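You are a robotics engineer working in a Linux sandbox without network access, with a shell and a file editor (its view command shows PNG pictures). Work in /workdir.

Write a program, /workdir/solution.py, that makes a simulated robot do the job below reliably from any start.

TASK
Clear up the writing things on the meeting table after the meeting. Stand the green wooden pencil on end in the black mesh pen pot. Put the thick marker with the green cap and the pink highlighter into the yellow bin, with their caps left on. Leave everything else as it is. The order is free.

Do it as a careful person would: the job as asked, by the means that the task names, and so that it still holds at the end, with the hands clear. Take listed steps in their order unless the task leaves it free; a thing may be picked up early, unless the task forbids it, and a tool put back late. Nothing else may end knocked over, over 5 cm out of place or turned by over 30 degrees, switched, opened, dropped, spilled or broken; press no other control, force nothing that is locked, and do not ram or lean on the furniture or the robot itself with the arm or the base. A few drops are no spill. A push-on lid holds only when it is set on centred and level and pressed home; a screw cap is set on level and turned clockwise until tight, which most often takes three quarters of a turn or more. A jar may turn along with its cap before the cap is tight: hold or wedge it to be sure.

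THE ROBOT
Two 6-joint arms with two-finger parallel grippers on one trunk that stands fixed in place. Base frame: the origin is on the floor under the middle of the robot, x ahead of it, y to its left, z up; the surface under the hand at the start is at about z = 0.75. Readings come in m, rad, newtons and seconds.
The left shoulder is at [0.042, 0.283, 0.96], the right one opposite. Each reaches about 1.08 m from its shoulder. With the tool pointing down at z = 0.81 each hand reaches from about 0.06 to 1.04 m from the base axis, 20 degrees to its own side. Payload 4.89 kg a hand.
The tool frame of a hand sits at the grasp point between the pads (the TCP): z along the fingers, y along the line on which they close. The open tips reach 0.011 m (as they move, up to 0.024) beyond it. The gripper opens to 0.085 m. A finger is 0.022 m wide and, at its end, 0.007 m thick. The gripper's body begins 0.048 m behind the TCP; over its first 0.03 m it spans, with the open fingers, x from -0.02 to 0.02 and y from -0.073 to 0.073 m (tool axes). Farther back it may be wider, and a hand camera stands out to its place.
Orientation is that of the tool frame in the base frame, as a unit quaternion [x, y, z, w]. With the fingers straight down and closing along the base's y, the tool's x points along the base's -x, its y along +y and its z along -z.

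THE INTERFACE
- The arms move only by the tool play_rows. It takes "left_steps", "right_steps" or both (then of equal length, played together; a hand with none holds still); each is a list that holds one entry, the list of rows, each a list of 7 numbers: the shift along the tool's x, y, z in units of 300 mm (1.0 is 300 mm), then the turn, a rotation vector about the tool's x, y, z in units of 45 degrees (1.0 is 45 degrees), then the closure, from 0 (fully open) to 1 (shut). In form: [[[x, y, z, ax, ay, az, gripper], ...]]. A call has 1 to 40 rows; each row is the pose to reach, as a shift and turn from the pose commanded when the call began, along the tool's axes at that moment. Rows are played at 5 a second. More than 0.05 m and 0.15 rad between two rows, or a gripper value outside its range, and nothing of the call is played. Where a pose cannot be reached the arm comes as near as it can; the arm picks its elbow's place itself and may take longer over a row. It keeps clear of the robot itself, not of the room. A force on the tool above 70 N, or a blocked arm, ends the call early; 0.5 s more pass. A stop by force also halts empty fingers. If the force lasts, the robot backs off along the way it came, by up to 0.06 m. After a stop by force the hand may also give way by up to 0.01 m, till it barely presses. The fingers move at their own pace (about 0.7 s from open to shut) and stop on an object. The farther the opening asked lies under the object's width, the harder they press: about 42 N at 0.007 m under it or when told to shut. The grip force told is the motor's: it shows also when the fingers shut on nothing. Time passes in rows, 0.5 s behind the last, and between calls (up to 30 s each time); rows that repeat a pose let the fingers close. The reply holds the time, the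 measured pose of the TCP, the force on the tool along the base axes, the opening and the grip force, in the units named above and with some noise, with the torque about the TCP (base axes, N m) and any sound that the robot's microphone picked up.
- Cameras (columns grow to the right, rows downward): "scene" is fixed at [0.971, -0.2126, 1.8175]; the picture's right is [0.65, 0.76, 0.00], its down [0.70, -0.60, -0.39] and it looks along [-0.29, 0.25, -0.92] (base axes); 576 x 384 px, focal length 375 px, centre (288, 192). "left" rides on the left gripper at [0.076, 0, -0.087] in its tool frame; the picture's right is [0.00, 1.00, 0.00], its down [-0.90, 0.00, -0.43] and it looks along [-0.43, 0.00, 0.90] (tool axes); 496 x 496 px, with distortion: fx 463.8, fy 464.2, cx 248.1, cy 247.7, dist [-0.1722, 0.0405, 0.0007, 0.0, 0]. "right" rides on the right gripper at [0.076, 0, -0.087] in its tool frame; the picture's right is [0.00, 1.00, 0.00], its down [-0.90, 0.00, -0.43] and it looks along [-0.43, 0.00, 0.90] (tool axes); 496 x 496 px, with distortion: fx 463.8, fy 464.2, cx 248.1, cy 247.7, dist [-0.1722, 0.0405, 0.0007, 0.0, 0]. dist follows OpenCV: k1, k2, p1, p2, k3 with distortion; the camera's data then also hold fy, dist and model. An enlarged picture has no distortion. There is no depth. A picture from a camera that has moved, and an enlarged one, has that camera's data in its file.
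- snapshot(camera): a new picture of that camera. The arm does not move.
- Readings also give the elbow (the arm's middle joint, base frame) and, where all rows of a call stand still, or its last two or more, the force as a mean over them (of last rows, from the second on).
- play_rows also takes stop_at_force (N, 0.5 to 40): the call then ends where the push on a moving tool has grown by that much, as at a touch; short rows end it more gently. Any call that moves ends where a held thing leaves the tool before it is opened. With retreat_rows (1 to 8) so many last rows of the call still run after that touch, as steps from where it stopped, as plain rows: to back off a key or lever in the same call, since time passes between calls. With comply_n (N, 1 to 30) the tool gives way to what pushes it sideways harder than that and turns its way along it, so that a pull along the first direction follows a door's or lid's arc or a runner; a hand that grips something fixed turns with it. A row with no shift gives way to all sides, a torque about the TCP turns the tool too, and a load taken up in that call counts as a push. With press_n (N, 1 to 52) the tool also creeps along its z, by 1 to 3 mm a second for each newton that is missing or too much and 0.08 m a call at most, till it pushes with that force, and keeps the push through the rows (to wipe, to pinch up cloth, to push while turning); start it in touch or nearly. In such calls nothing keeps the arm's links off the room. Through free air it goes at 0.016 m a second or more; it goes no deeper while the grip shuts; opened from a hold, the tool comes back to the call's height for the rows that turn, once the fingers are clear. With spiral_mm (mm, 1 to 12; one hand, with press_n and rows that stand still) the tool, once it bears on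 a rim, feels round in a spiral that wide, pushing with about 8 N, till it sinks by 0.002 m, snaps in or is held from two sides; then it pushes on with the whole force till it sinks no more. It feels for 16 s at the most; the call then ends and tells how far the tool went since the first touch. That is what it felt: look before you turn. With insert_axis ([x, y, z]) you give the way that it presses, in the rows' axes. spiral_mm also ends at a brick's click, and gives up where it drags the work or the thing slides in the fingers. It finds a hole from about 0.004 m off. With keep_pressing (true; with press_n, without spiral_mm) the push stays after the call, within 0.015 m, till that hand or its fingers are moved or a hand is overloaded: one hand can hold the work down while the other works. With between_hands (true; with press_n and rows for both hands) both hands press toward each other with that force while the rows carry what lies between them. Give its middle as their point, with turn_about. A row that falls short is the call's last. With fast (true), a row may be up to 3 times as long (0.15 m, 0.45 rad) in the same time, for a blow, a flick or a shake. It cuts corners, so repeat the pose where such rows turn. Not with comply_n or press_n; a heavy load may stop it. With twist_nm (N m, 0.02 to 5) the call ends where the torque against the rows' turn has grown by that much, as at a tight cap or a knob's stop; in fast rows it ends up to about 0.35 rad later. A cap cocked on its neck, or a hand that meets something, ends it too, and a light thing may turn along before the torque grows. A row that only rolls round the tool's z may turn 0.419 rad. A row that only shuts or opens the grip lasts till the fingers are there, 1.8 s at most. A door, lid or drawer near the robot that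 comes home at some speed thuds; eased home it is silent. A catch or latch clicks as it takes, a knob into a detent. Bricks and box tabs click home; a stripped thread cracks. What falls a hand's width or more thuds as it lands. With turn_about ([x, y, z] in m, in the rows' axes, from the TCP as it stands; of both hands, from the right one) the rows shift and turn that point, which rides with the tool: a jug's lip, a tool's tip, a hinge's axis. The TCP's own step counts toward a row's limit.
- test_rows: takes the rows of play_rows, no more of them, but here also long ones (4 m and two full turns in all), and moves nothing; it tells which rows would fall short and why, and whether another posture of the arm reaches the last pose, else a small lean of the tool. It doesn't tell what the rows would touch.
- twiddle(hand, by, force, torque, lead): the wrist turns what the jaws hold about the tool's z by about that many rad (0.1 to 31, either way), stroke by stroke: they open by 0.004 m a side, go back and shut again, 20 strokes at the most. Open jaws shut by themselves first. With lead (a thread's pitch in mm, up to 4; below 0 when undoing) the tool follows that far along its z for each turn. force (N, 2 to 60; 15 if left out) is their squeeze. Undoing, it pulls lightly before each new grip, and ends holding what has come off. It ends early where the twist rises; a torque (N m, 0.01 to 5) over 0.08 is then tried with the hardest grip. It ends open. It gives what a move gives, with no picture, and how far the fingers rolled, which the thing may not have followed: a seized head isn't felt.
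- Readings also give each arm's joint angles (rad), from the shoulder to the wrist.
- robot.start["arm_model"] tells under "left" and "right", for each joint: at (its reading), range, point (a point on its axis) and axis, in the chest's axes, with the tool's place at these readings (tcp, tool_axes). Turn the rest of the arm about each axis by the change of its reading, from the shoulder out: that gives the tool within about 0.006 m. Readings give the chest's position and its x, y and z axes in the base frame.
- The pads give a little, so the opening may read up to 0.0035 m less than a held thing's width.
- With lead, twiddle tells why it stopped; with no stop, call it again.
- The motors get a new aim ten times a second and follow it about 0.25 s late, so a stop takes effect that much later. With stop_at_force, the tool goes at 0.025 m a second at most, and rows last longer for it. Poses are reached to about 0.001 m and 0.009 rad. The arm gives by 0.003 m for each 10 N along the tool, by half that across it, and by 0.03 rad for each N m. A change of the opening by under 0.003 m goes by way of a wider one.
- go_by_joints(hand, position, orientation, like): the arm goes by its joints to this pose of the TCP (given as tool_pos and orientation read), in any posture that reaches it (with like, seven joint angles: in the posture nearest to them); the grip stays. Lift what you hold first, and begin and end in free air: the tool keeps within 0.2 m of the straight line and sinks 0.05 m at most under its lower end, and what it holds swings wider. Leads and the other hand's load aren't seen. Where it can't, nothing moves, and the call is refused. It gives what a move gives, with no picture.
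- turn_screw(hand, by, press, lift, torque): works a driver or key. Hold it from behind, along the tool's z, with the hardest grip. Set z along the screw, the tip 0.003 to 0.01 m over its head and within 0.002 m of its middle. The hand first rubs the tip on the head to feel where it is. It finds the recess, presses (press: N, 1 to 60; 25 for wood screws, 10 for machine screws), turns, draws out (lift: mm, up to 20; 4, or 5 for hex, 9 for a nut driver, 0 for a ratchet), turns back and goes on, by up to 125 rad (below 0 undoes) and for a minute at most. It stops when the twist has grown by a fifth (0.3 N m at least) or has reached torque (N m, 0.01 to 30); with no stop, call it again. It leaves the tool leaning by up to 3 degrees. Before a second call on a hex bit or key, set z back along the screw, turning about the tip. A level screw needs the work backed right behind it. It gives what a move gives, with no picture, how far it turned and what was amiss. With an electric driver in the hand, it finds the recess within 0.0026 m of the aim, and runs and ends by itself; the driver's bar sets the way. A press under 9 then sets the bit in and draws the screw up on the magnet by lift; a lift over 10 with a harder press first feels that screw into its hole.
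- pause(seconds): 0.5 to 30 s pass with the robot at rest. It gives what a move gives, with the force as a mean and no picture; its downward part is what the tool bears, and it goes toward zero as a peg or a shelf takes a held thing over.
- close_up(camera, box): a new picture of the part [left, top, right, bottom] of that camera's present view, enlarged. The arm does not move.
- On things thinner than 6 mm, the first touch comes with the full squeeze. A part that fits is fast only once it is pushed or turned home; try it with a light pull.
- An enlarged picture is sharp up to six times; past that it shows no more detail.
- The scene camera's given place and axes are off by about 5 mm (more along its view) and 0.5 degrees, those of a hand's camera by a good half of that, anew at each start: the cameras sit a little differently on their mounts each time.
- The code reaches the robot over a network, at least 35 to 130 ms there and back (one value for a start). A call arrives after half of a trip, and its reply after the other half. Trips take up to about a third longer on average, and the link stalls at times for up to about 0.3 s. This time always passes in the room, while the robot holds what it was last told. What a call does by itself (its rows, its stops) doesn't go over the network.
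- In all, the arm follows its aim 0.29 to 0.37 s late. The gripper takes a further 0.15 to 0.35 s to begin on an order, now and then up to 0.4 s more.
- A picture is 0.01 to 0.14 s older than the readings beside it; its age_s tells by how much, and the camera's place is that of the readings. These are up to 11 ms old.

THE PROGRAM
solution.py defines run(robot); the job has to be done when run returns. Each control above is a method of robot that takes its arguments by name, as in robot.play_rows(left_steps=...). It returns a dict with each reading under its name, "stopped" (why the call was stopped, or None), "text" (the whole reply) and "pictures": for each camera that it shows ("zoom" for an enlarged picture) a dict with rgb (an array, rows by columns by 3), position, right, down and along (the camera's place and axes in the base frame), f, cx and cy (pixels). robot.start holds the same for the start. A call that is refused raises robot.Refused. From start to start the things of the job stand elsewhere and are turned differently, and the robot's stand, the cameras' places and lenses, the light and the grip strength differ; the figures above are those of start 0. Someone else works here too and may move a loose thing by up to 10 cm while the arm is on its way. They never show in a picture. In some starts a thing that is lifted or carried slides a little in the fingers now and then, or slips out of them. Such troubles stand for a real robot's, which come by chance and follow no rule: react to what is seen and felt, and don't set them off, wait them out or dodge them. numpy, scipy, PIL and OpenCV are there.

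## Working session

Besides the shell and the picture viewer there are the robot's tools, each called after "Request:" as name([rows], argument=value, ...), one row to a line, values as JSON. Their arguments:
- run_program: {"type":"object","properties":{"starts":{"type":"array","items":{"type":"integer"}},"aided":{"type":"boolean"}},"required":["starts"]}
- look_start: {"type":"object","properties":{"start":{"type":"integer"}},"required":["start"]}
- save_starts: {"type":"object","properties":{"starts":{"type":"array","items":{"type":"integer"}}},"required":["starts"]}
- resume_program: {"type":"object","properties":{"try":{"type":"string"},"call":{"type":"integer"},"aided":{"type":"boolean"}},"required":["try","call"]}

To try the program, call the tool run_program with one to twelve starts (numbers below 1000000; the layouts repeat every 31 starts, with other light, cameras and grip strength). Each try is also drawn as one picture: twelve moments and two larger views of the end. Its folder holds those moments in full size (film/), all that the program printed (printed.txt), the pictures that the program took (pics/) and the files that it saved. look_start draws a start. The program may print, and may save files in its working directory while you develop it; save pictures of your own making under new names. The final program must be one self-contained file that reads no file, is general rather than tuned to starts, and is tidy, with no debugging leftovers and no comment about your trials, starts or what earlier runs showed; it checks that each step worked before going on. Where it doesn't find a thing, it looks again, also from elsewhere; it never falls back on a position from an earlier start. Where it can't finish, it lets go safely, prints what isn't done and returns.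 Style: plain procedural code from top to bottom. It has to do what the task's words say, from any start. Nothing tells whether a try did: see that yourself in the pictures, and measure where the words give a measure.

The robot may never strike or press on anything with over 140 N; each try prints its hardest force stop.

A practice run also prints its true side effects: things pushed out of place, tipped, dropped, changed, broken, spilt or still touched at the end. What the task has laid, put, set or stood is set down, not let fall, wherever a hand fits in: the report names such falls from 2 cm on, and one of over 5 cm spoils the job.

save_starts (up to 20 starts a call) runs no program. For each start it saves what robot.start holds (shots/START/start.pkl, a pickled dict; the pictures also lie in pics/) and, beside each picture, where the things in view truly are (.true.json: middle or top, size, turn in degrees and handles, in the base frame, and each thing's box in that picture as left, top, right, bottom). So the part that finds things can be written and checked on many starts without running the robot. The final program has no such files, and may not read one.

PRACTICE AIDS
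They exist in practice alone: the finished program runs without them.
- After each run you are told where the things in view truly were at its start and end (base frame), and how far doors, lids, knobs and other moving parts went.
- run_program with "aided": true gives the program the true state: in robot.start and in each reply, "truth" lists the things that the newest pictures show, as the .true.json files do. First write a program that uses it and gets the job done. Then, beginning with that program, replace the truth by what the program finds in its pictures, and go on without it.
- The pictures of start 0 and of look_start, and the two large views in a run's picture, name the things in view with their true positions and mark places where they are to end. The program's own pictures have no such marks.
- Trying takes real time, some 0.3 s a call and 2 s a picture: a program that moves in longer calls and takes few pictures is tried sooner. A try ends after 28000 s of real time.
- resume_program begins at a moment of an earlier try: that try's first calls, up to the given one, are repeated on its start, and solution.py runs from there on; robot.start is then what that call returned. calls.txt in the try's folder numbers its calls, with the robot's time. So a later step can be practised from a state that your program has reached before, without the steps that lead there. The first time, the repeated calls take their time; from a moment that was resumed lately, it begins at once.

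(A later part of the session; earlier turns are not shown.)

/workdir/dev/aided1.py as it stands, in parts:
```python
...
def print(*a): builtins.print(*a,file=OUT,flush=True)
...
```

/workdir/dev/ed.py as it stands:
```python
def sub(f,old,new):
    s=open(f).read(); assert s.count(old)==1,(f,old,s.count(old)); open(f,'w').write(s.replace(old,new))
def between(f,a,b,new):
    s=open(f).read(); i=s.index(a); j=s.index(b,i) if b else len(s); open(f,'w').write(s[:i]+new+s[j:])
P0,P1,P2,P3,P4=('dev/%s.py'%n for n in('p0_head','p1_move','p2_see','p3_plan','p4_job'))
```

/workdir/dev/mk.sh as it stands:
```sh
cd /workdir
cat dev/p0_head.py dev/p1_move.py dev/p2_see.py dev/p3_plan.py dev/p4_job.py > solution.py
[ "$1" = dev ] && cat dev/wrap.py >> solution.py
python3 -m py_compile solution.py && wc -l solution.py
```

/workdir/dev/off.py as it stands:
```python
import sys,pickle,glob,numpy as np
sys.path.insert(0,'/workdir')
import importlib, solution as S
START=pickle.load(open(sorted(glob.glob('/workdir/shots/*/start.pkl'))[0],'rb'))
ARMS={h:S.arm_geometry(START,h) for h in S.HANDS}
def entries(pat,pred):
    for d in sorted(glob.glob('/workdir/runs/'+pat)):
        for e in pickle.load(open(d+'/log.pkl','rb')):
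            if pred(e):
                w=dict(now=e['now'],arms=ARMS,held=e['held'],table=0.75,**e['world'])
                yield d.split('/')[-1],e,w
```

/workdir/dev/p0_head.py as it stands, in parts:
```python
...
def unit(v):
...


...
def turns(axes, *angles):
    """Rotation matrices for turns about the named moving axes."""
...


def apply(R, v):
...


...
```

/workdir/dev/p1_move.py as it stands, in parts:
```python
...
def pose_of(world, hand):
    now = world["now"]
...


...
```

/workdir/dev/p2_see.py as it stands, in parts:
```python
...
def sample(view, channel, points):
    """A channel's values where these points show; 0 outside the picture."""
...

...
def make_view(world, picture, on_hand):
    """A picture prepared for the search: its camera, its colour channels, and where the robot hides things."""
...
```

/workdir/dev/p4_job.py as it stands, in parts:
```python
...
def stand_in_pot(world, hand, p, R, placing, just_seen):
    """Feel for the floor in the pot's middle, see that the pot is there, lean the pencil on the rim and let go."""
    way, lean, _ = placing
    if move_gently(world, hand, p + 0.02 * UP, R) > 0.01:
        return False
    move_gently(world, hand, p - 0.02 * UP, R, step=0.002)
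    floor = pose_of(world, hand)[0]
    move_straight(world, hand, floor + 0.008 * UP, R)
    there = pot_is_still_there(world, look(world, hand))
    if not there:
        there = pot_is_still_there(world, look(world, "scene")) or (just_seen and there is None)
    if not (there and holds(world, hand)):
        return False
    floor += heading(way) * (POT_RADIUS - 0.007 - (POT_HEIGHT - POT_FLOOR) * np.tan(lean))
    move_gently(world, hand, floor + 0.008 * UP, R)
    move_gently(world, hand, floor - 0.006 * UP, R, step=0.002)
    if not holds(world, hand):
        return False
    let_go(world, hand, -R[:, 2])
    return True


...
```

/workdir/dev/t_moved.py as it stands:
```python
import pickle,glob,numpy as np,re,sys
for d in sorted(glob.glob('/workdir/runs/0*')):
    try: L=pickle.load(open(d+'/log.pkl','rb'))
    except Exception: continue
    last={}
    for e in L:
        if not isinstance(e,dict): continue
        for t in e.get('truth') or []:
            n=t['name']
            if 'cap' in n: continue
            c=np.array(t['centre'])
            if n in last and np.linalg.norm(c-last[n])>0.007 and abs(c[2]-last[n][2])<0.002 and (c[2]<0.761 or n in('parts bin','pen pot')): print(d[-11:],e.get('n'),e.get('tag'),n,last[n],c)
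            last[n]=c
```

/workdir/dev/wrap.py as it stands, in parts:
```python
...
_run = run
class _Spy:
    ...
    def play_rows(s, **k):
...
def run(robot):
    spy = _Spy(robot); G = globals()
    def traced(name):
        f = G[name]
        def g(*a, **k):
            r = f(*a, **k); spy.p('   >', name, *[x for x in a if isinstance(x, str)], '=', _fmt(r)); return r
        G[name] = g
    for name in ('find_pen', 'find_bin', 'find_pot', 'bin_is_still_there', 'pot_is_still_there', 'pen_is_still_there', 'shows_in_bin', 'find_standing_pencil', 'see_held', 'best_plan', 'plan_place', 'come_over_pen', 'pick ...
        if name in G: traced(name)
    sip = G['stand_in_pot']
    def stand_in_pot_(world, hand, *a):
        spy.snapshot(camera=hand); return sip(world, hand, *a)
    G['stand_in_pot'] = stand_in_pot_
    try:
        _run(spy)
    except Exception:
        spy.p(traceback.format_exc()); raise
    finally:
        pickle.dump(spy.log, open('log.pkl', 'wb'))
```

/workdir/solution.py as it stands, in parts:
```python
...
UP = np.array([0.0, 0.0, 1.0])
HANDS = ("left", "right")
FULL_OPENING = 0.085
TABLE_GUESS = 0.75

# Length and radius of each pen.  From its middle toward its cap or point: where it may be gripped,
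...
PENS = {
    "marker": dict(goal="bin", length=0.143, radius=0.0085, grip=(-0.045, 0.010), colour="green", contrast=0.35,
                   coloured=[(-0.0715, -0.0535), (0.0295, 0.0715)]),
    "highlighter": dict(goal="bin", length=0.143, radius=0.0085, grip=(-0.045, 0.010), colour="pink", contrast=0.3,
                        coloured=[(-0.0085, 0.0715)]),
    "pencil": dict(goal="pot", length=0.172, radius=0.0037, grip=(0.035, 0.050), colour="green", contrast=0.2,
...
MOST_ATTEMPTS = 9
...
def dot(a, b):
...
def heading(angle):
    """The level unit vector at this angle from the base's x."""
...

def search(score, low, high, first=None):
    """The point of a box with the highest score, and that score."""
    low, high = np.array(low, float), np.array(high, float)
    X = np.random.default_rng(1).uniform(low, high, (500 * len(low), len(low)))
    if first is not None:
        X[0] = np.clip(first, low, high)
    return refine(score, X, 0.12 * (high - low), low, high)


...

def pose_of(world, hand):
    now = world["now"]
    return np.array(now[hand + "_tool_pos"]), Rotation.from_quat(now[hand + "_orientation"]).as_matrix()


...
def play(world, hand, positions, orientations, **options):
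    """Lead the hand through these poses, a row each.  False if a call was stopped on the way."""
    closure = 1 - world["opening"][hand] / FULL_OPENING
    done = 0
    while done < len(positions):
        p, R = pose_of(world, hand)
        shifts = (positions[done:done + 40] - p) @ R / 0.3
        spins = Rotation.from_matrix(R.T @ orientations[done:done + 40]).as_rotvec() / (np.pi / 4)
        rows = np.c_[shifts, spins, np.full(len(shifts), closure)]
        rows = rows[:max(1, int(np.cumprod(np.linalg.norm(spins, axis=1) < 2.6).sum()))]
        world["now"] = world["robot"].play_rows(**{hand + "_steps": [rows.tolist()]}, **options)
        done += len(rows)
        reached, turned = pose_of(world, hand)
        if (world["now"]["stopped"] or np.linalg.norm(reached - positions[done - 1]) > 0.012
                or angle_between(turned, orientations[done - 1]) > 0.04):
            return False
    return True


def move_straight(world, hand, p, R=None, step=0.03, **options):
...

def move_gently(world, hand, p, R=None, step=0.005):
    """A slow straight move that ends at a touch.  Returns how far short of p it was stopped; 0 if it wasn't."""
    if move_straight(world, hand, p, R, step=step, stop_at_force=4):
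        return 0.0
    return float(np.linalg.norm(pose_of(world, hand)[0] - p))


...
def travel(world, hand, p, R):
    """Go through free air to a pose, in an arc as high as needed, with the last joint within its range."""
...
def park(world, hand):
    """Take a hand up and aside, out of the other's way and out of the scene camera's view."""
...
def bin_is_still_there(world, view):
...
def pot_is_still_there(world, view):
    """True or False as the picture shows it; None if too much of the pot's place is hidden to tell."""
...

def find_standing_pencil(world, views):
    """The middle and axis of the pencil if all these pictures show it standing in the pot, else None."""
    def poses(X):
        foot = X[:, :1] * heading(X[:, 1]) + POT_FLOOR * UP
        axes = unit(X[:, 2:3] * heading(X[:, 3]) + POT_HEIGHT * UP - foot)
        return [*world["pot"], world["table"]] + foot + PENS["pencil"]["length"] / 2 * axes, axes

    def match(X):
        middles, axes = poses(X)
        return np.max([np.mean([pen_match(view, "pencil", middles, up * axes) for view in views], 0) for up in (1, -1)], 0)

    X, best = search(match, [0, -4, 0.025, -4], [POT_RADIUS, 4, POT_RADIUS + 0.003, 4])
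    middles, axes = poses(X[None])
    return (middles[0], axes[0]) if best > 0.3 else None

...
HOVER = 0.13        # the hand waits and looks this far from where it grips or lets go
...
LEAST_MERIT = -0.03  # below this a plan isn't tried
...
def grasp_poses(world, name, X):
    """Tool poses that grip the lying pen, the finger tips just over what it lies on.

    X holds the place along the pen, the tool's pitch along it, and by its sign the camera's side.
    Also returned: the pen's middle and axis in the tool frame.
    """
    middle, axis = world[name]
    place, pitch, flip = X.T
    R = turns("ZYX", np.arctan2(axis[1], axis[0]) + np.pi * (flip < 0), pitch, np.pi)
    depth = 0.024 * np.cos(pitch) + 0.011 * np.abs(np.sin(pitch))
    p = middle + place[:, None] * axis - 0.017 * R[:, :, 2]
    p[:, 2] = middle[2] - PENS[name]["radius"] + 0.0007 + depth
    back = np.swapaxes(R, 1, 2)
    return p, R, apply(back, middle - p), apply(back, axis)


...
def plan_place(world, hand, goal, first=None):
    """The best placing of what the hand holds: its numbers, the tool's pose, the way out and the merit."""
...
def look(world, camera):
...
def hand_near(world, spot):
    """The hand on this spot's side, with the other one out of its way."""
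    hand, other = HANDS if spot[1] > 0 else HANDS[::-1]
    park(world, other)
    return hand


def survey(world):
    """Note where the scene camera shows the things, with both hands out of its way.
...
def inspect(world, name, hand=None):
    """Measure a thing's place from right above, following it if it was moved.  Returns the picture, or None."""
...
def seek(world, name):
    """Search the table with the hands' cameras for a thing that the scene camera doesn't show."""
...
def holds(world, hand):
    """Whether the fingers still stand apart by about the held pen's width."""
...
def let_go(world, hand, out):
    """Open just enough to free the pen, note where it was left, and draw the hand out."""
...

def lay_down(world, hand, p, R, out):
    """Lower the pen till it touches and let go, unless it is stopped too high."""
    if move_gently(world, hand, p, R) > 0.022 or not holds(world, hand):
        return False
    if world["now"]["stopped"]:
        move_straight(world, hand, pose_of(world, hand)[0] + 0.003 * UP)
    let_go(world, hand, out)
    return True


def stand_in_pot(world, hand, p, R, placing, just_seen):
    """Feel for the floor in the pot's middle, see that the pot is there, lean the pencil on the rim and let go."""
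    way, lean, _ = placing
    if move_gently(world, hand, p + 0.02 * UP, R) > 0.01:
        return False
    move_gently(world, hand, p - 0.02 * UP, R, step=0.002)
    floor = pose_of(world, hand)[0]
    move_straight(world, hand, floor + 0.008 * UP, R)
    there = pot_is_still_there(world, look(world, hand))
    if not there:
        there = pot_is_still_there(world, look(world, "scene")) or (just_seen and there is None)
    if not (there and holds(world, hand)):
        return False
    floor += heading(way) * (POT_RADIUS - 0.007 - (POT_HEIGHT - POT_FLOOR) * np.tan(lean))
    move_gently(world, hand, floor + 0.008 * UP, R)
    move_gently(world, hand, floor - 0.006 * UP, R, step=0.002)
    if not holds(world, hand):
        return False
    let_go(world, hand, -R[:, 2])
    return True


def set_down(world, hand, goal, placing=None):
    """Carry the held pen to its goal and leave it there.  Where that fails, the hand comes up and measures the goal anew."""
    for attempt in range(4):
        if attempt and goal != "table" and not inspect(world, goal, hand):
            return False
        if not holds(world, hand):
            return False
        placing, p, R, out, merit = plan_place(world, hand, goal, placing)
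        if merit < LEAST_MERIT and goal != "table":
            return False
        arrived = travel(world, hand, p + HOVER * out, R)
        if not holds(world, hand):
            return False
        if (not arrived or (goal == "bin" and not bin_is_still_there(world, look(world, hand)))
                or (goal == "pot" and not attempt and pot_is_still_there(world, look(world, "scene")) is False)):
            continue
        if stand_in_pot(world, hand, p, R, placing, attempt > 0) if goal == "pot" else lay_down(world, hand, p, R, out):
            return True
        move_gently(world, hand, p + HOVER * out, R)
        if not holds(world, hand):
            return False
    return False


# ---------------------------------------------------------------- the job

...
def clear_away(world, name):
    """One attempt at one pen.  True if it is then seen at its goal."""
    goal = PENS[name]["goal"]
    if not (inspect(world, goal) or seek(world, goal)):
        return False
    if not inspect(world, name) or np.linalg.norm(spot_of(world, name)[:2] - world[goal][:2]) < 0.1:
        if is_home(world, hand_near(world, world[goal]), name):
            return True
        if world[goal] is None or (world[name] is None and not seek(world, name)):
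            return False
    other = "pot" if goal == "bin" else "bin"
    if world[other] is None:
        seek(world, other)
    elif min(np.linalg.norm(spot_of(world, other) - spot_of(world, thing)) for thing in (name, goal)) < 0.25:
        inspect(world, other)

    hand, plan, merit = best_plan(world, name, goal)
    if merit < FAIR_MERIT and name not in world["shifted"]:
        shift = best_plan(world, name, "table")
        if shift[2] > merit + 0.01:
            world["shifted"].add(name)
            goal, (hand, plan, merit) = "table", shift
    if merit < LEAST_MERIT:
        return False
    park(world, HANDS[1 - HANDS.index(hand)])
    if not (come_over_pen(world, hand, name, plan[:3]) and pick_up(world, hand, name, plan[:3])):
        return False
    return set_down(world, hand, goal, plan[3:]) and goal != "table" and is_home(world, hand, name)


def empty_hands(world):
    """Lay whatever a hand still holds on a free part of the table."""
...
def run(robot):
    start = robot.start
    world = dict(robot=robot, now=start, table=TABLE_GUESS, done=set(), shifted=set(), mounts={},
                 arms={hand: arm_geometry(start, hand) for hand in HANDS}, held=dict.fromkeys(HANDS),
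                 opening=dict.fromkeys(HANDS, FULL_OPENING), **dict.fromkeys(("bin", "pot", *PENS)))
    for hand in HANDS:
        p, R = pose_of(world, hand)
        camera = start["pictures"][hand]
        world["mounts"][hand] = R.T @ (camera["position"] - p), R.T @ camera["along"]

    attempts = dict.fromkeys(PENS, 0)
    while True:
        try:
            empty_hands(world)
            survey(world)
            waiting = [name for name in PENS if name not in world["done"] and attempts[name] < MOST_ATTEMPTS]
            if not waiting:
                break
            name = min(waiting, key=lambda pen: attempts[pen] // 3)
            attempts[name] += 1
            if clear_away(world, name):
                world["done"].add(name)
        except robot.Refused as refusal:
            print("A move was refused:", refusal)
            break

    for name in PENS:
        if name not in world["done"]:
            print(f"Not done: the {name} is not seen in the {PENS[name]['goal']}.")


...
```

Request:
run_program(starts=[635854,262584,756601,367304,810853,704462,960461,857907,754679,665432,940000,541527], aided=true)

```text
start 635854: the program ran to its end; ended at 286 s after 90 calls; force stops 0; side effects: none; picture: runs/012_start635854/film.png
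truly, at the start (base frame, m): whiteboard marker middle [0.819, 0.282, 0.759], turned -70.0 degrees; parts bin middle [0.951, -0.009, 0.805], turned 6.0 degrees; pencil middle [0.7, -0.081, 0.754], turned -70.0 degrees; pen pot middle [0.831, -0.323, 0.799], turned -12.0 degrees; highlighter middle [0.719, 0.122, 0.759], turned -70.0 degrees; marker cap middle [0.843, 0.233, 0.759], turned -70.0 degrees; highlighter cap middle [0.743, 0.073, 0.759], turned -70.0 degrees
truly, at the end (base frame, m): whiteboard marker middle [0.974, -0.009, 0.765], turned 143.0 degrees; parts bin middle [0.951, -0.009, 0.805], turned 6.0 degrees; pencil middle [0.845, -0.353, 0.84], turned -62.0 degrees; pen pot middle [0.832, -0.325, 0.799], turned -11.0 degrees; highlighter middle [0.948, -0.005, 0.764], turned -39.0 degrees
truly, parts that move: cable box lid turns from 0 (shut) to 105 (open) degrees: -0 at the start, -0 to -0 on the way, -0 at the end

start 262584: the program ran to its end; ended at 290 s after 93 calls; force stops 0; side effects: none; picture: runs/012_start262584/film.png
truly, at the start (base frame, m): whiteboard marker middle [0.869, 0.332, 0.759], turned -70.0 degrees; parts bin middle [0.98, 0.062, 0.805], turned -145.0 degrees; pencil middle [0.75, -0.031, 0.754], turned -70.0 degrees; pen pot middle [0.808, -0.174, 0.799], turned 79.0 degrees; highlighter middle [0.769, 0.172, 0.759], turned -70.0 degrees
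truly, at the end (base frame, m): whiteboard marker middle [0.98, 0.054, 0.765], turned -4.0 degrees; parts bin middle [0.98, 0.062, 0.805], turned -145.0 degrees; pencil middle [0.826, -0.2, 0.84], turned -50.0 degrees; pen pot middle [0.808, -0.175, 0.799], turned 80.0 degrees; highlighter middle [0.944, 0.052, 0.765], turned -2.0 degrees
truly, parts that move: cable box lid turns from 0 (shut) to 105 (open) degrees: -0 at the start, -0 to -0 on the way, -0 at the end

start 756601: the program ran to its end; ended at 295 s after 93 calls; force stops 0; side effects: none; picture: runs/012_start756601/film.png
truly, at the start (base frame, m): whiteboard marker middle [0.819, 0.282, 0.759], turned -70.0 degrees; parts bin middle [0.893, -0.128, 0.805], turned -104.0 degrees; pencil middle [0.7, -0.081, 0.754], turned -70.0 degrees; pen pot middle [0.682, -0.325, 0.799], turned 129.0 degrees; highlighter middle [0.719, 0.122, 0.759], turned -70.0 degrees; highlighter cap middle [0.743, 0.073, 0.759], turned -70.0 degrees; marker cap middle [0.843, 0.233, 0.759], turned -70.0 degrees
truly, at the end (base frame, m): whiteboard marker middle [0.929, -0.146, 0.765], turned 147.0 degrees; parts bin middle [0.893, -0.128, 0.805], turned -104.0 degrees; pencil middle [0.706, -0.348, 0.84], turned -41.0 degrees; pen pot middle [0.684, -0.327, 0.799], turned 129.0 degrees; highlighter middle [0.892, -0.108, 0.765], turned 122.0 degrees
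truly, parts that move: cable box lid turns from 0 (shut) to 105 (open) degrees: -0 at the start, -0 to -0 on the way, -0 at the end

start 367304: the program ran to its end; ended at 281 s after 90 calls; force stops 0; side effects: none; picture: runs/012_start367304/film.png
truly, at the start (base frame, m): whiteboard marker middle [0.819, 0.282, 0.759], turned -70.0 degrees; parts bin middle [0.912, -0.116, 0.805], turned 103.0 degrees; pencil middle [0.7, -0.081, 0.754], turned -70.0 degrees; pen pot middle [0.718, -0.294, 0.799], turned -47.0 degrees; highlighter middle [0.719, 0.122, 0.759], turned -70.0 degrees; highlighter cap middle [0.743, 0.073, 0.759], turned -70.0 degrees; marker cap middle [0.843, 0.233, 0.759], turned -70.0 degrees
truly, at the end (base frame, m): whiteboard marker middle [0.928, -0.134, 0.765], turned 148.0 degrees; parts bin middle [0.912, -0.116, 0.805], turned 103.0 degrees; pencil middle [0.709, -0.264, 0.84], turned 106.0 degrees; pen pot middle [0.718, -0.294, 0.799], turned -47.0 degrees; highlighter middle [0.909, -0.099, 0.765], turned -33.0 degrees
truly, parts that move: cable box lid turns from 0 (shut) to 105 (open) degrees: -0 at the start, -0 to -0 on the way, -0 at the end

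start 810853: the program ran to its end; ended at 281 s after 88 calls; force stops 0; side effects: none; picture: runs/012_start810853/film.png
truly, at the start (base frame, m): whiteboard marker middle [0.819, 0.232, 0.759], turned -70.0 degrees; parts bin middle [0.939, -0.081, 0.805], turned -8.0 degrees; pencil middle [0.7, -0.131, 0.754], turned -70.0 degrees; pen pot middle [0.78, -0.471, 0.799], turned -27.0 degrees; highlighter middle [0.719, 0.072, 0.759], turned -70.0 degrees
truly, at the end (base frame, m): whiteboard marker middle [0.951, -0.086, 0.764], turned 38.0 degrees; parts bin middle [0.939, -0.081, 0.805], turned -8.0 degrees; pencil middle [0.797, -0.498, 0.84], turned -57.0 degrees; pen pot middle [0.78, -0.472, 0.799], turned -27.0 degrees; highlighter middle [0.917, -0.076, 0.765], turned 39.0 degrees
truly, parts that move: cable box lid turns from 0 (shut) to 105 (open) degrees: -0 at the start, -0 to -0 on the way, -0 at the end

start 704462: the program ran to its end; ended at 256 s after 86 calls; force stops 0; side effects: none; picture: runs/012_start704462/film.png
truly, at the start (base frame, m): whiteboard marker middle [0.819, 0.282, 0.759], turned -70.0 degrees; parts bin middle [0.925, 0.0, 0.805], turned -86.0 degrees; pencil middle [0.7, -0.081, 0.754], turned -70.0 degrees; pen pot middle [0.65, -0.309, 0.799], turned -79.0 degrees; highlighter middle [0.719, 0.122, 0.759], turned -70.0 degrees
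truly, at the end (base frame, m): whiteboard marker middle [0.941, -0.011, 0.765], turned 141.0 degrees; parts bin middle [0.925, 0.0, 0.805], turned -86.0 degrees; pencil middle [0.616, -0.315, 0.84], turned -166.0 degrees; pen pot middle [0.647, -0.31, 0.799], turned -79.0 degrees; highlighter middle [0.921, 0.004, 0.765], turned -41.0 degrees
truly, parts that move: cable box lid turns from 0 (shut) to 105 (open) degrees: -0 at the start, -0 to -0 on the way, -0 at the end

start 960461: the program ran to its end; ended at 305 s after 96 calls; force stops 0; side effects: none; picture: runs/012_start960461/film.png
truly, at the start (base frame, m): whiteboard marker middle [0.819, 0.232, 0.759], turned -70.0 degrees; parts bin middle [0.933, -0.069, 0.805], turned 37.0 degrees; pencil middle [0.7, -0.131, 0.754], turned -70.0 degrees; pen pot middle [0.865, -0.261, 0.799], turned -94.0 degrees; highlighter middle [0.719, 0.072, 0.759], turned -70.0 degrees; highlighter cap middle [0.743, 0.023, 0.759], turned -70.0 degrees
truly, at the end (base frame, m): whiteboard marker middle [0.967, -0.097, 0.765], turned -38.0 degrees; parts bin middle [0.933, -0.069, 0.805], turned 37.0 degrees; pencil middle [0.882, -0.287, 0.84], turned -52.0 degrees; pen pot middle [0.865, -0.261, 0.799], turned -94.0 degrees; highlighter middle [0.927, -0.068, 0.765], turned 169.0 degrees
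truly, parts that move: cable box lid turns from 0 (shut) to 105 (open) degrees: -0 at the start, -0 to -0 on the way, -0 at the end

start 857907: the program ran to its end; ended at 298 s after 92 calls; force stops 0; side effects: none; picture: runs/012_start857907/film.png
truly, at the start (base frame, m): whiteboard marker middle [0.819, 0.282, 0.759], turned -70.0 degrees; parts bin middle [0.951, -0.009, 0.805], turned 6.0 degrees; pencil middle [0.7, -0.081, 0.754], turned -70.0 degrees; pen pot middle [0.831, -0.323, 0.799], turned -12.0 degrees; highlighter middle [0.719, 0.122, 0.759], turned -70.0 degrees; marker cap middle [0.843, 0.233, 0.759], turned -70.0 degrees; highlighter cap middle [0.743, 0.073, 0.759], turned -70.0 degrees
truly, at the end (base frame, m): whiteboard marker middle [0.976, -0.014, 0.765], turned 52.0 degrees; parts bin middle [0.951, -0.009, 0.805], turned 6.0 degrees; pencil middle [0.861, -0.34, 0.84], turned -6.0 degrees; pen pot middle [0.835, -0.325, 0.799], turned -12.0 degrees; highlighter middle [0.959, -0.029, 0.764], turned 53.0 degrees
truly, parts that move: cable box lid turns from 0 (shut) to 105 (open) degrees: -0 at the start, -0 to -0 on the way, -0 at the end

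start 754679: the program ran to its end; ended at 291 s after 93 calls; force stops 0; side effects: none; picture: runs/012_start754679/film.png
truly, at the start (base frame, m): whiteboard marker middle [0.819, 0.282, 0.759], turned -70.0 degrees; parts bin middle [0.893, -0.128, 0.805], turned -104.0 degrees; pencil middle [0.7, -0.081, 0.754], turned -70.0 degrees; pen pot middle [0.682, -0.325, 0.799], turned 129.0 degrees; highlighter middle [0.719, 0.122, 0.759], turned -70.0 degrees
truly, at the end (base frame, m): whiteboard marker middle [0.936, -0.147, 0.765], turned 150.0 degrees; parts bin middle [0.893, -0.128, 0.805], turned -104.0 degrees; pencil middle [0.66, -0.347, 0.84], turned -134.0 degrees; pen pot middle [0.682, -0.325, 0.799], turned 129.0 degrees; highlighter middle [0.901, -0.099, 0.764], turned -59.0 degrees
truly, parts that move: cable box lid turns from 0 (shut) to 105 (open) degrees: -0 at the start, -0 to -0 on the way, -0 at the end

start 665432: the program ran to its end; ended at 291 s after 88 calls; force stops 0; side effects: none; picture: runs/012_start665432/film.png
truly, at the start (base frame, m): whiteboard marker middle [0.819, 0.232, 0.759], turned -70.0 degrees; parts bin middle [0.939, -0.08, 0.805], turned -8.0 degrees; pencil middle [0.7, -0.131, 0.754], turned -70.0 degrees; pen pot middle [0.78, -0.471, 0.799], turned -27.0 degrees; highlighter middle [0.719, 0.072, 0.759], turned -70.0 degrees
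truly, at the end (base frame, m): whiteboard marker middle [0.952, -0.088, 0.765], turned 37.0 degrees; parts bin middle [0.939, -0.08, 0.805], turned -8.0 degrees; pencil middle [0.813, -0.474, 0.84], turned -1.0 degrees; pen pot middle [0.782, -0.471, 0.799], turned -28.0 degrees; highlighter middle [0.916, -0.072, 0.765], turned 35.0 degrees
truly, parts that move: cable box lid turns from 0 (shut) to 105 (open) degrees: -0 at the start, -0 to -0 on the way, -0 at the end

start 940000: the program ran to its end; ended at 293 s after 92 calls; force stops 0; side effects: none; picture: runs/012_start940000/film.png
truly, at the start (base frame, m): whiteboard marker middle [0.819, 0.282, 0.759], turned -70.0 degrees; parts bin middle [0.925, 0.0, 0.805], turned -86.0 degrees; pencil middle [0.7, -0.081, 0.754], turned -70.0 degrees; pen pot middle [0.65, -0.309, 0.799], turned -79.0 degrees; highlighter middle [0.719, 0.122, 0.759], turned -70.0 degrees; highlighter cap middle [0.743, 0.073, 0.759], turned -70.0 degrees
truly, at the end (base frame, m): whiteboard marker middle [0.926, -0.016, 0.765], turned -126.0 degrees; parts bin middle [0.925, 0.0, 0.805], turned -86.0 degrees; pencil middle [0.615, -0.317, 0.84], turned -143.0 degrees; pen pot middle [0.646, -0.31, 0.799], turned -78.0 degrees; highlighter middle [0.928, 0.012, 0.765], turned -125.0 degrees
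truly, parts that move: cable box lid turns from 0 (shut) to 105 (open) degrees: -0 at the start, -0 to -0 on the way, -0 at the end

start 541527: the program ran to its end; ended at 312 s after 100 calls; force stops 0; side effects: none; picture: runs/012_start541527/film.png
truly, at the start (base frame, m): whiteboard marker middle [0.819, 0.232, 0.759], turned -70.0 degrees; parts bin middle [0.933, -0.069, 0.805], turned 37.0 degrees; pencil middle [0.7, -0.131, 0.754], turned -70.0 degrees; pen pot middle [0.865, -0.261, 0.799], turned -94.0 degrees; highlighter middle [0.719, 0.072, 0.759], turned -70.0 degrees
truly, at the end (base frame, m): whiteboard marker middle [0.967, -0.109, 0.765], turned 137.0 degrees; parts bin middle [0.933, -0.069, 0.805], turned 37.0 degrees; pencil middle [0.893, -0.283, 0.84], turned -45.0 degrees; pen pot middle [0.868, -0.264, 0.799], turned -96.0 degrees; highlighter middle [0.938, -0.06, 0.765], turned -20.0 degrees
truly, parts that move: cable box lid turns from 0 (shut) to 105 (open) degrees: -0 at the start, -0 to -0 on the way, -0 at the end
```

```bash
cd /workdir; python3 dev/sum.py runs/012_* | cut -c1-200; python3 dev/t_moved.py | grep -v ballpoint
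```

```text
== runs/012_start262584
   marker bin = (left, , 0.0083) | highlighter bin = (left, , 0.0060) | pencil pot = (right, , 0.0131)
     36 > bin_is_still_there = False
   END pencil off pot 0.031 z 0.840 tilt 8 | pens z 0.765 0.765
== runs/012_start367304
   marker bin = (left, , 0.0086) | highlighter bin = (right, , 0.0118) | pencil pot = (right, , 0.0131)
   END pencil off pot 0.031 z 0.840 tilt 8 | pens z 0.765 0.765
== runs/012_start541527
   marker bin = (left, , 0.0027) | highlighter bin = (right, , 0.0135) | pencil pot = (right, , 0.0131)
   END pencil off pot 0.031 z 0.840 tilt 8 | pens z 0.765 0.765
== runs/012_start635854
   marker bin = (left, , 0.0141) | highlighter bin = (right, , 0.0109) | pencil pot = (right, , 0.0131)
   END pencil off pot 0.031 z 0.840 tilt 8 | pens z 0.765 0.764
== runs/012_start665432
   marker bin = (left, , 0.0102) | highlighter bin = (right, , 0.0102) | pencil pot = (right, , 0.0131)
   END pencil off pot 0.031 z 0.840 tilt 8 | pens z 0.765 0.765
== runs/012_start704462
   marker bin = (left, , 0.0138) | highlighter bin = (left, , 0.0099) | pencil pot = (right, , 0.0131)
     132 > pot_is_still_there = None
   END pencil off pot 0.031 z 0.840 tilt 9 | pens z 0.765 0.765
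== runs/012_start754679
   marker bin = (left, , 0.0036) | highlighter bin = (right, , 0.0155) | pencil pot = (right, , 0.0131)
     142 > pot_is_still_there = None
   END pencil off pot 0.031 z 0.840 tilt 9 | pens z 0.765 0.764
== runs/012_start756601
   marker bin = (left, , 0.0049) | highlighter bin = (right, , 0.0153) | pencil pot = (right, , 0.0131)
   END pencil off pot 0.030 z 0.840 tilt 9 | pens z 0.765 0.765
== runs/012_start810853
   marker bin = (left, , 0.0102) | highlighter bin = (right, , 0.0093) | pencil pot = (right, , 0.0131)
   END pencil off pot 0.031 z 0.840 tilt 9 | pens z 0.764 0.765
== runs/012_start857907
   marker bin = (left, , 0.0128) | highlighter bin = (left, , 0.0091) | pencil pot = (right, , 0.0131)
     36 INHAND marker along -1.6 off [-1.1 -0.2  3.6] tilt 97 model 86
   END pencil off pot 0.030 z 0.840 tilt 9 | pens z 0.765 0.764
== runs/012_start940000
   marker bin = (left, , 0.0139) | highlighter bin = (left, , 0.0083) | pencil pot = (right, , 0.0131)
     86 INHAND highlighter along -0.4 off [-1.5  0.4  3.7] tilt 90 model 85
     139 INHAND pencil along 4.1 off [ 1.9 -0.4  3.1] tilt 3 model 8
     142 INHAND pencil along 4.1 off [1.9 0.6 3. ] tilt 3 model 8
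     147 INHAND pencil along 3.9 off [ 2.3 -0.3  3.7] tilt 4 model 8
   END pencil off pot 0.032 z 0.840 tilt 3 | pens z 0.765 0.765
== runs/012_start960461
   marker bin = (left, , 0.0043) | highlighter bin = (right, , 0.0140) | pencil pot = (right, , 0.0131)
   END pencil off pot 0.031 z 0.840 tilt 8 | pens z 0.765 0.765
009_start36 25 survey whiteboard marker [0.869 0.282 0.759] [0.648 0.005 0.758]
```

```bash
cd /workdir/dev; cat > t_slit.py <<'E'
from off import *
import cv2
rows=[]
sw=np.radians(np.arange(-16,31,2))
print(' '*18,' '.join('%3d'%x for x in np.degrees(sw).round()))
for d,e,w in entries('01[12]_*',lambda e:e['tag']=='stand_in_pot_<set_down'):
    h=e['cam']; held=w['held'][h]; v=S.make_view(w,e['pic'],True); p,R=S.pose_of(w,h)
    ax=held['axis']; mid=held['middle']; piv=mid+ax*((np.array([0,0,0.017])-mid)@ax)
    end=mid-0.084*ax-piv
    T=S.turns('ZYX',0,sw*np.sign(-end[0]),0)
    pts=piv+S.apply(T,end)
    pts=pts[:,None]+np.array([[0,y,0] for y in (-0.003,-0.0015,0,0.0015,0.003)])
    g=S.sample(v,'green',p+pts@R.T).max(1)
    print('%-18s'%d,' '.join('%3d'%x for x in (100*g).round()))
E
python3 t_slit.py
```

```text
                   -16 -14 -12 -10  -8  -6  -4  -2   0   2   4   6   8  10  12  14  16  18  20  22  24  26  28  30
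011_start62         -1  -2  -2  -2  -2  -3  -2  -2  23  21  21  21  22  23  24  23  23  22  18   6   7  18  22  30
011_start63          1  -1   0  -1  -2   0  -1  -2   3  25  23  23  24  22  24  25  27  24  25  20  13   7  16  17
011_start64         -7  -6  -5  -5  -7 -10  -8  -2  12  13  12  17  17  18  22  18  16  12  12   5  -1   9  11  12
011_start65          5   1   2   2   2   1   0  18  32  34  31  29  28  31  30  24  23  16  11   7  10  16  26  29
011_start66         -5  -8  -8  -7  -8  -8  -2  -7   1  12  11  16  16  17  15  17  16  14  17  13   8  -1   5   2
011_start67          2   2   1   0   1   1   0   6  27  30  29  28  29  31  28  26  25  19  15  11   4  22  40  35
011_start68         -3  -7  -7  -6  -6  -4 -10  -5   9  11  13  16  15  13  12  12  11   6  -5   2   5   8  14  14
011_start69         -1  -2  -1   1   0  -3  -2  -3  22  22  24  22  23  27  26  20  16  12   1   5   6  15  30  34
011_start70          2  -1   0   0   2   0   0   5  25  25  27  28  27  27  26  27  27  24  15   9   7   9  16  20
011_start71         -4  -4  -4  -4  -1  -3  -4  -3  16  19  20  20  22  23  22  23  22  20  12   5  10  17  27  27
011_start72         -2  -3  -2  -2  -2  -2  -2   0  21  21  24  26  30  32  30  29  27  22  10   9   9  14  22  28
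011_start73         -4  -4  -4  -3  -4  -3  -3  17  18  20  21  22  22  21  22  21  17  15   5   9   7  17  16  25
012_start262584     -1  -2  -1  -2  -1  -2  -3  -2  27  28  29  27  27  27  27  26  26  28  21  11  11  17  27  37
012_start367304     -1   0  -2  -1  -1   0   0   6  25  23  21  20  23  22  21  19  18  19   4  12  17  21  31  35
012_start541527     -2   1  -1  -1  -2  -2  13  29  30  29  32  32  35  33  33  26  18  12   7  11  20  30  32  33
012_start635854     -3  -2  -2  -2  -4  -3  -2   0  23  24  25  24  26  28  25  24  24  23  10   7   6   8  17  30
012_start665432     -3  -4  -3  -5  -4  -4  -5   6  16  19  21  22  22  23  27  28  28  17   4   0   3   9  26  29
012_start704462     -5  -6  -5  -5  -6  -5  -5  -5  16  18  19  19  19  20  22  22  21  21  19  16   7   6   7  21
012_start754679     -1  -1  -3  -2  -1  -2  -2  15  17  12  11  13  13  13  15  14  16   8  -3  -1   2  16  28  27
012_start756601     -2  -3  -1  -1  -1  -1  -1   4  18  21  23  29  21  21  22  23  25  17   2   5  12  13  28  35
012_start810853     -4  -4  -3  -4  -3  -4  -4  12  19  20  19  23  21  20  21  22  20  12   3   8  16  26  28  31
012_start857907      0  -2  -1  -2  -2  -2  -2  -2  20  20  16  19  23  23  24  26  23  20  12   5   8  21  26  33
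012_start940000     -5  -2  -1  -1   2  -1  -2   0  -2  -2   3  10  11  12   9  13  11  13  11   5  -1   4   8  12
012_start960461      2   3   2   2   1  -1  -1   1  31  34  35  35  34  35  34  36  36  33  20  11   9  14  23  25
```

```bash
cd /workdir; python3 - <<'E'
exec(open('dev/ed.py').read())
sub(P0,'''TABLE_GUESS = 0.75
''','''TABLE_HEIGHT = 0.75
''')
sub(P0,'''def search(score, low, high, first=None):
    """The point of a box with the highest score, and that score."""''','''def search(score, low, high, first=None):
    """The point of a box with the highest score, and that score.  The point first is among those tried."""''')
sub(P1,'''        world["now"] = world["robot"].play_rows(**{hand + "_steps": [rows.tolist()]}, **options)
''','''        try:
            world["now"] = world["robot"].play_rows(**{hand + "_steps": [rows.tolist()]}, **options)
        except world["robot"].Refused as refusal:
            print("A move was refused:", refusal)
            return False
''')
sub(P1,'''False if a call was stopped on the way."""''','''False if it didn't get to the end."""''')
sub(P1,'''def move_gently(world, hand, p, R=None, step=0.005):''','''def move_gently(world, hand, p, R, step=0.005, force=4):''')
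sub(P1,'''step=step, stop_at_force=4):''','''step=step, stop_at_force=force):''')

sub(P2,'''def find_standing_pencil(world, views):''','''def held_pencil_as_seen(world, view, hand):
    """The held pencil's middle and axis in the tool frame, after any swing between the fingers.

    The swing is read from where its far end shows through the slit between them.  None if it has swung too far to tell.
    """
    p, R = pose_of(world, hand)
    middle, axis = world["held"][hand]["middle"], world["held"][hand]["axis"]
    grip = middle + axis * dot(PAD_MIDDLE - middle, axis)
    end = max((middle + along * axis - grip for along in PENS["pencil"]["coloured"][0]), key=np.linalg.norm)
    swings = turns("ZYX", 0, np.radians(np.arange(-10, 19)), 0)
    across = np.linspace(-0.003, 0.003, 5)[:, None] * [0, 1, 0]
    points = p + ((grip + apply(swings, 0.98 * end))[:, None] + across) @ R.T
    if end[0] > 0 or not sample(view, "light", points).all():
        return middle, axis
    green = np.convolve(sample(view, "green", points).max(1) > 0.07, np.ones(4), "valid") == 4
    if green[0] or not green.any():
        return None
    swing = swings[max(np.argmax(green), 10)]
    return grip + swing @ (middle - grip), swing @ axis


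def find_standing_pencil(world, views):''')
sub(P0,'''FULL_OPENING = 0.085
''','''FULL_OPENING = 0.085
PAD_MIDDLE = np.array([0.0, 0.0, 0.017])  # where a pen lies between the finger tips, in the tool frame
''')
sub(P3,'''p = middle + place[:, None] * axis - 0.017 * R[:, :, 2]''','''p = middle + place[:, None] * axis - apply(R, PAD_MIDDLE)''')

between(P4,'def lay_down(','def stand_in_pot(','''def lay_down(world, hand, p, R, out, force, in_any_case):
    """Lower the pen till it touches and let go, unless it is stopped too high."""
    short = move_gently(world, hand, p, R, force=force)
    if not holds(world, hand) or (short > 0.022 and not in_any_case):
        return False
    if short:
        move_straight(world, hand, pose_of(world, hand)[0] + 0.003 * UP)
    let_go(world, hand, out)
    return True


''')
between(P4,'def set_down(','# ---------------------------------------------------------------- the job','''def carry_over(world, hand, goal, placing):
    """Plan the placing and carry the pen over its goal.  Returns the plan, or None if it didn't get there."""
    *plan, merit = plan_place(world, hand, goal, placing)
    _, p, R, out = plan
    if merit < LEAST_MERIT and goal != "table":
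        return None
    return plan if travel(world, hand, p + HOVER * out, R) and holds(world, hand) else None


def note_swing(world, hand):
    """Note how the pencil now sits in the fingers.  False if it should rather be laid down and taken anew."""
    seen = held_pencil_as_seen(world, look(world, hand), hand)
    if seen is None:
        world["regrips"] += 1
        return world["regrips"] > 2
    world["held"][hand].update(middle=seen[0], axis=seen[1])
    return True


def set_down(world, hand, goal, placing=None):
    """Carry the held pen to its goal and leave it there.  After a failure, the goal is measured anew."""
    for attempt in range(4):
        if attempt and goal != "table" and not (inspect(world, goal, hand) or seek(world, goal)):
            return False
        park(world, other_hand(hand))
        plan = holds(world, hand) and carry_over(world, hand, goal, placing)
        if plan and goal == "pot":
            if not note_swing(world, hand):
                return False
            plan = carry_over(world, hand, goal, plan[0])
        if plan:
            placing, p, R, out = plan
            if goal == "bin" and not bin_is_still_there(world, look(world, hand)):
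                continue
            if goal == "pot" and not attempt and pot_is_still_there(world, look(world, "scene")) is False:
                continue
            if goal == "pot":
                placed = stand_in_pot(world, hand, p, R, placing, just_seen=attempt > 0)
            else:
                # A pen that hangs askew in the fingers takes a little force to be laid flat.
                placed = lay_down(world, hand, p, R, out, 10 if attempt else 4, goal == "table" and attempt == 3)
            if placed:
                return True
            move_gently(world, hand, p + HOVER * out, R)
        if not holds(world, hand):
            return False
    return False


''')
sub(P4,'''    hand, other = HANDS if spot[1] > 0 else HANDS[::-1]
    park(world, other)
''','''    hand = "left" if spot[1] > 0 else "right"
    park(world, other_hand(hand))
''')
sub(P4,'''park(world, HANDS[1 - HANDS.index(hand)])''','''park(world, other_hand(hand))''')
sub(P1,'''def pose_of(world, hand):''','''def other_hand(hand):
    return "left" if hand == "right" else "right"


def pose_of(world, hand):''')
sub(P4,'''table=TABLE_GUESS, done=set(), shifted=set(), mounts={},''','''table=TABLE_HEIGHT, done=set(), shifted=set(), regrips=0, mounts={},''')
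between(P4,'    while True:\n        try:','    for name in PENS:\n        if name not in world["done"]','''    while True:
        empty_hands(world)
        survey(world)
        waiting = [name for name in PENS if name not in world["done"] and attempts[name] < MOST_ATTEMPTS]
        if not waiting or any(world["held"].values()):
            break
        name = min(waiting, key=lambda pen: attempts[pen] // 3)
        attempts[name] += 1
        if clear_away(world, name):
            world["done"].add(name)

''')

# dev wrapper with fault injection
s=open('dev/wrap.py').read()
i=s.index("    sip = G['stand_in_pot']"); j=s.index("    try:\n        _run(spy)")
s=s[:i]+"    if '_inject' in G: _inject(spy, G, robot)\n"+s[j:]
s=s.replace("'see_held'","'held_pencil_as_seen'").replace("'g', ","'g', 'f', ")
open('dev/wrap.py','w').write(s)
open('dev/mk.sh','w').write('''cd /workdir
python3 - <<'F'
parts=[open('dev/%s.py'%n).read().strip('\\n') for n in('p0_head','p1_move','p2_see','p3_plan','p4_job')]
open('solution.py','w').write('\\n\\n\\n'.join(parts)+'\\n')
F
[ "$1" = dev -o "$1" = fault ] && cat dev/wrap.py >> solution.py
[ "$1" = fault ] && cat dev/fault.py >> solution.py
python3 -m py_compile solution.py && wc -l solution.py
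''')
E
cat > dev/fault.py <<'E'

_POTS = {(0.706, -0.221): 0, (0.8, -0.279): 1, (0.665, -0.233): 2, (0.812, -0.047): 3, (0.662, -0.375): 4, (0.888, -0.286): 5,
         (0.716, -0.398): 6, (0.698, -0.398): 7, (0.859, -0.272): 8, (0.701, -0.356): 9, (0.791, -0.293): 10, (0.777, -0.258): 11}
_PLAN = {0: ('swing', 20, 12), 1: ('swing', 40, 30), 2: ('drop', 0.5), 3: ('drop', 0.8), 4: ('goal', 0.08, 0.06), 5: ('pen', 0.06),
         6: ('late', 0.04), 7: ('late', 0.08), 8: ('blind',), 9: ('swing', 65, 60), 10: ('drop', 0.2), 11: ('goal', 0.03, 0.025)}
def _inject(spy, G, robot):
    pot = [t['centre'] for t in robot.start['truth'] if t['name'] == 'pen pot'][0]
    k = _POTS[min(_POTS, key=lambda q: np.hypot(q[0] - pot[0], q[1] - pot[1]))]
    kind, *arg = _PLAN[k]; spy.p('FAULT', kind, arg); print('FAULT', kind, arg); seen = set(); rng = np.random.default_rng(k)
    def once(key):
        new = key not in seen; seen.add(key); return new
    def wrap(name, before=None, after=None):
        old = G[name]
        def f(*a, **kw):
            if before: before(*a, **kw)
            r = old(*a, **kw)
            if after: after(r, *a, **kw)
            return r
        G[name] = f
    def shift(world, name, d):
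        v = d * heading(np.array(rng.uniform(0, 6.28)))
        world[name] = (world[name][0] + v, world[name][1]) if name in PENS else world[name] + np.r_[v[:2], 0][:len(world[name])]
        spy.p('FAULT shift', name, np.round(v, 3))
    if kind == 'swing':
        def after(r, world, hand, name, grasp):
            if r and once(name):
                held = world['held'][hand]; a = np.radians(arg[name == 'pencil'])
                # a real swing: the pen's long end is pressed up... here the belief is turned the other way
                side = np.sign(held['middle'][0]) or 1
                T = turns('ZYX', 0, a * side, 0)
                held['middle'], held['axis'] = PAD_MIDDLE + T @ (held['middle'] - PAD_MIDDLE), T @ held['axis']
                spy.p('FAULT swing', name)
        wrap('pick_up', after=after)
    if kind == 'drop':
        old = G['play']
        def play_(world, hand, P, O, **o):
            held = world['held'][hand]
            if held and len(P) > 9 and not o and once(held['name']):
                n = int(arg[0] * len(P)); old(world, hand, P[:n], O[:n])
                world['opening'][hand] = 0.03; old(world, hand, P[n:n + 1].repeat(2, 0), O[n:n + 1].repeat(2, 0))
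                world['opening'][hand] = 0.0; spy.p('FAULT drop', held['name'])
                return old(world, hand, P[n:], O[n:])
            return old(world, hand, P, O, **o)
        G['play'] = play_
    if kind == 'goal':
        def after(r, world, hand, name, grasp):
            if r and once(name): shift(world, PENS[name]['goal'], arg[name == 'pencil'])
        wrap('pick_up', after=after)
    if kind == 'pen':
        def before(world, hand, name, grasp):
            if once(name): shift(world, name, arg[0])
        wrap('come_over_pen', before=before)
        def before2(world, hand, name, grasp):
            if once(name + '2'): shift(world, name, 0.025)
        wrap('pick_up', before=before2)
    if kind == 'late':
        for fn in ('bin_is_still_there', 'pot_is_still_there'):
            def f(world, view, old=G[fn], fn=fn):
                return True if 'blind' + fn in seen and once('used' + fn) else old(world, view)
            G[fn] = f
        def after(r, world, hand, name, grasp):
            g = PENS[name]['goal']
            if r and name != 'marker' and once(name):
                shift(world, g, arg[0]); seen.add('blind%s_is_still_there' % g)
        wrap('pick_up', after=after)
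    if kind == 'blind':
        old = G['find']; count = [0]
        def f(world, view, name):
            return old(world, view, name) if view['on_hand'] or name in ('marker',) else None
        G['find'] = f
E
bash dev/mk.sh; cd dev; cat > t_slit2.py <<'E'
from off import *
for true in (0,8,14,20,30,45):
    out=[]
    for d,e,w in entries('01[12]_*',lambda e:e['tag']=='stand_in_pot_<set_down'):
        h=e['cam']; held=dict(w['held'][h]); T=S.turns('ZYX',0,-np.radians(true),0)
        held['middle'],held['axis']=S.PAD_MIDDLE+T@(held['middle']-S.PAD_MIDDLE),T@held['axis']; w['held']={**w['held'],h:held}
        r=S.held_pencil_as_seen(w,S.make_view(w,e['pic'],True),h)
        out.append('N' if r is None else '%.0f'%np.degrees(np.arccos(min(1,r[1]@held['axis']))))
    print(true,' '.join(out))
E
python3 t_slit2.py
```

```text
1101 solution.py
0 0 1 0 0 2 0 0 0 0 0 0 0 0 0 0 0 0 0 0 0 0 0 5 0
8 8 9 7 6 10 7 8 7 7 8 7 6 7 7 4 7 7 8 6 7 6 7 13 8
14 0 0 0 0 0 0 0 0 0 0 0 0 0 0 0 0 0 0 0 0 0 0 0 0
20 0 0 0 0 0 0 0 0 0 0 0 0 0 0 0 0 0 0 0 0 0 0 0 0
30 0 0 0 0 0 0 0 0 0 0 0 0 0 0 0 0 0 0 0 0 0 0 0 0
45 0 0 0 0 0 0 0 0 0 0 0 0 0 0 0 0 0 0 0 0 0 0 0 0
```

```bash
cd /workdir; python3 - <<'E'
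exec(open('dev/ed.py').read())
between(P2,'def held_pencil_as_seen(','def find_standing_pencil(','''def held_pencil_as_seen(world, view, hand):
    """The held pencil's middle and axis in the tool frame, after any swing between the fingers.

    The swing is read from where its long end shows through the slit between them; a grip that
    hides this end is taken to be unchanged.  None if the pencil has swung too far to tell.
    """
    p, R = pose_of(world, hand)
    middle, axis = world["held"][hand]["middle"], world["held"][hand]["axis"]
    grip = middle + axis * dot(PAD_MIDDLE - middle, axis)
    short, long = sorted((middle + along * axis - grip for along in PENS["pencil"]["coloured"][0]), key=np.linalg.norm)
    degrees = np.arange(-10, 19)
    swings = turns("ZYX", 0, np.radians(degrees), 0)
    across = np.linspace(-0.003, 0.003, 5)[:, None] * [0, 1, 0]
    inside, outside = (p + ((grip + apply(swings, end))[:, None] + across) @ R.T
                       for end in (0.98 * long, short + 0.016 * unit(short)))
    if long[0] > 0 or not sample(view, "light", inside).all():
        return middle, axis
    green = np.convolve(sample(view, "green", inside).max(1) > 0.07, np.ones(4), "valid") == 4
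    first = np.argmax(green)
    if first == 0 or sample(view, "green", outside)[first].mean() > 0.07:
        return None
    swing = swings[first] if degrees[first] > 2 else np.eye(3)
    return grip + swing @ (middle - grip), swing @ axis


''')
sub(P4,'''    move_gently(world, hand, p - 0.02 * UP, R, step=0.002)
    floor = pose_of''','''    if not move_gently(world, hand, p - 0.025 * UP, R, step=0.002):
        return False
    floor = pose_of''')
sub('dev/fault.py','''        wrap('pick_up', after=after)
    if kind == 'drop':''','''        wrap('pick_up', after=after)
        def after2(r, world, name, goal):
            if name == 'pencil' and goal == 'pot' and 'pencil' not in seen: r[1][1] += np.sign(r[1][1]) * np.radians(arg[1])
        wrap('best_plan', after=after2)
    if kind == 'drop':''')
sub('dev/fault.py',"0: ('swing', 20, 12), 1: ('swing', 40, 30)","0: ('swing', 20, 11), 1: ('swing', 40, 21)")
sub('dev/fault.py',"9: ('swing', 65, 60)","9: ('swing', 60, 16)")
E
bash dev/mk.sh; cd dev; sed -i 's/for true in (0,8,14,20,30,45)/for true in (0,8)/' t_slit2.py; python3 t_slit2.py; cd ..; bash dev/mk.sh fault
```

```text
1106 solution.py
0 0 0 0 0 0 0 0 0 0 0 0 0 0 0 0 0 0 0 0 0 0 0 5 0
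8 8 9 7 6 10 7 8 7 7 8 7 6 7 7 4 7 7 8 6 7 6 7 13 8
1241 solution.py
```

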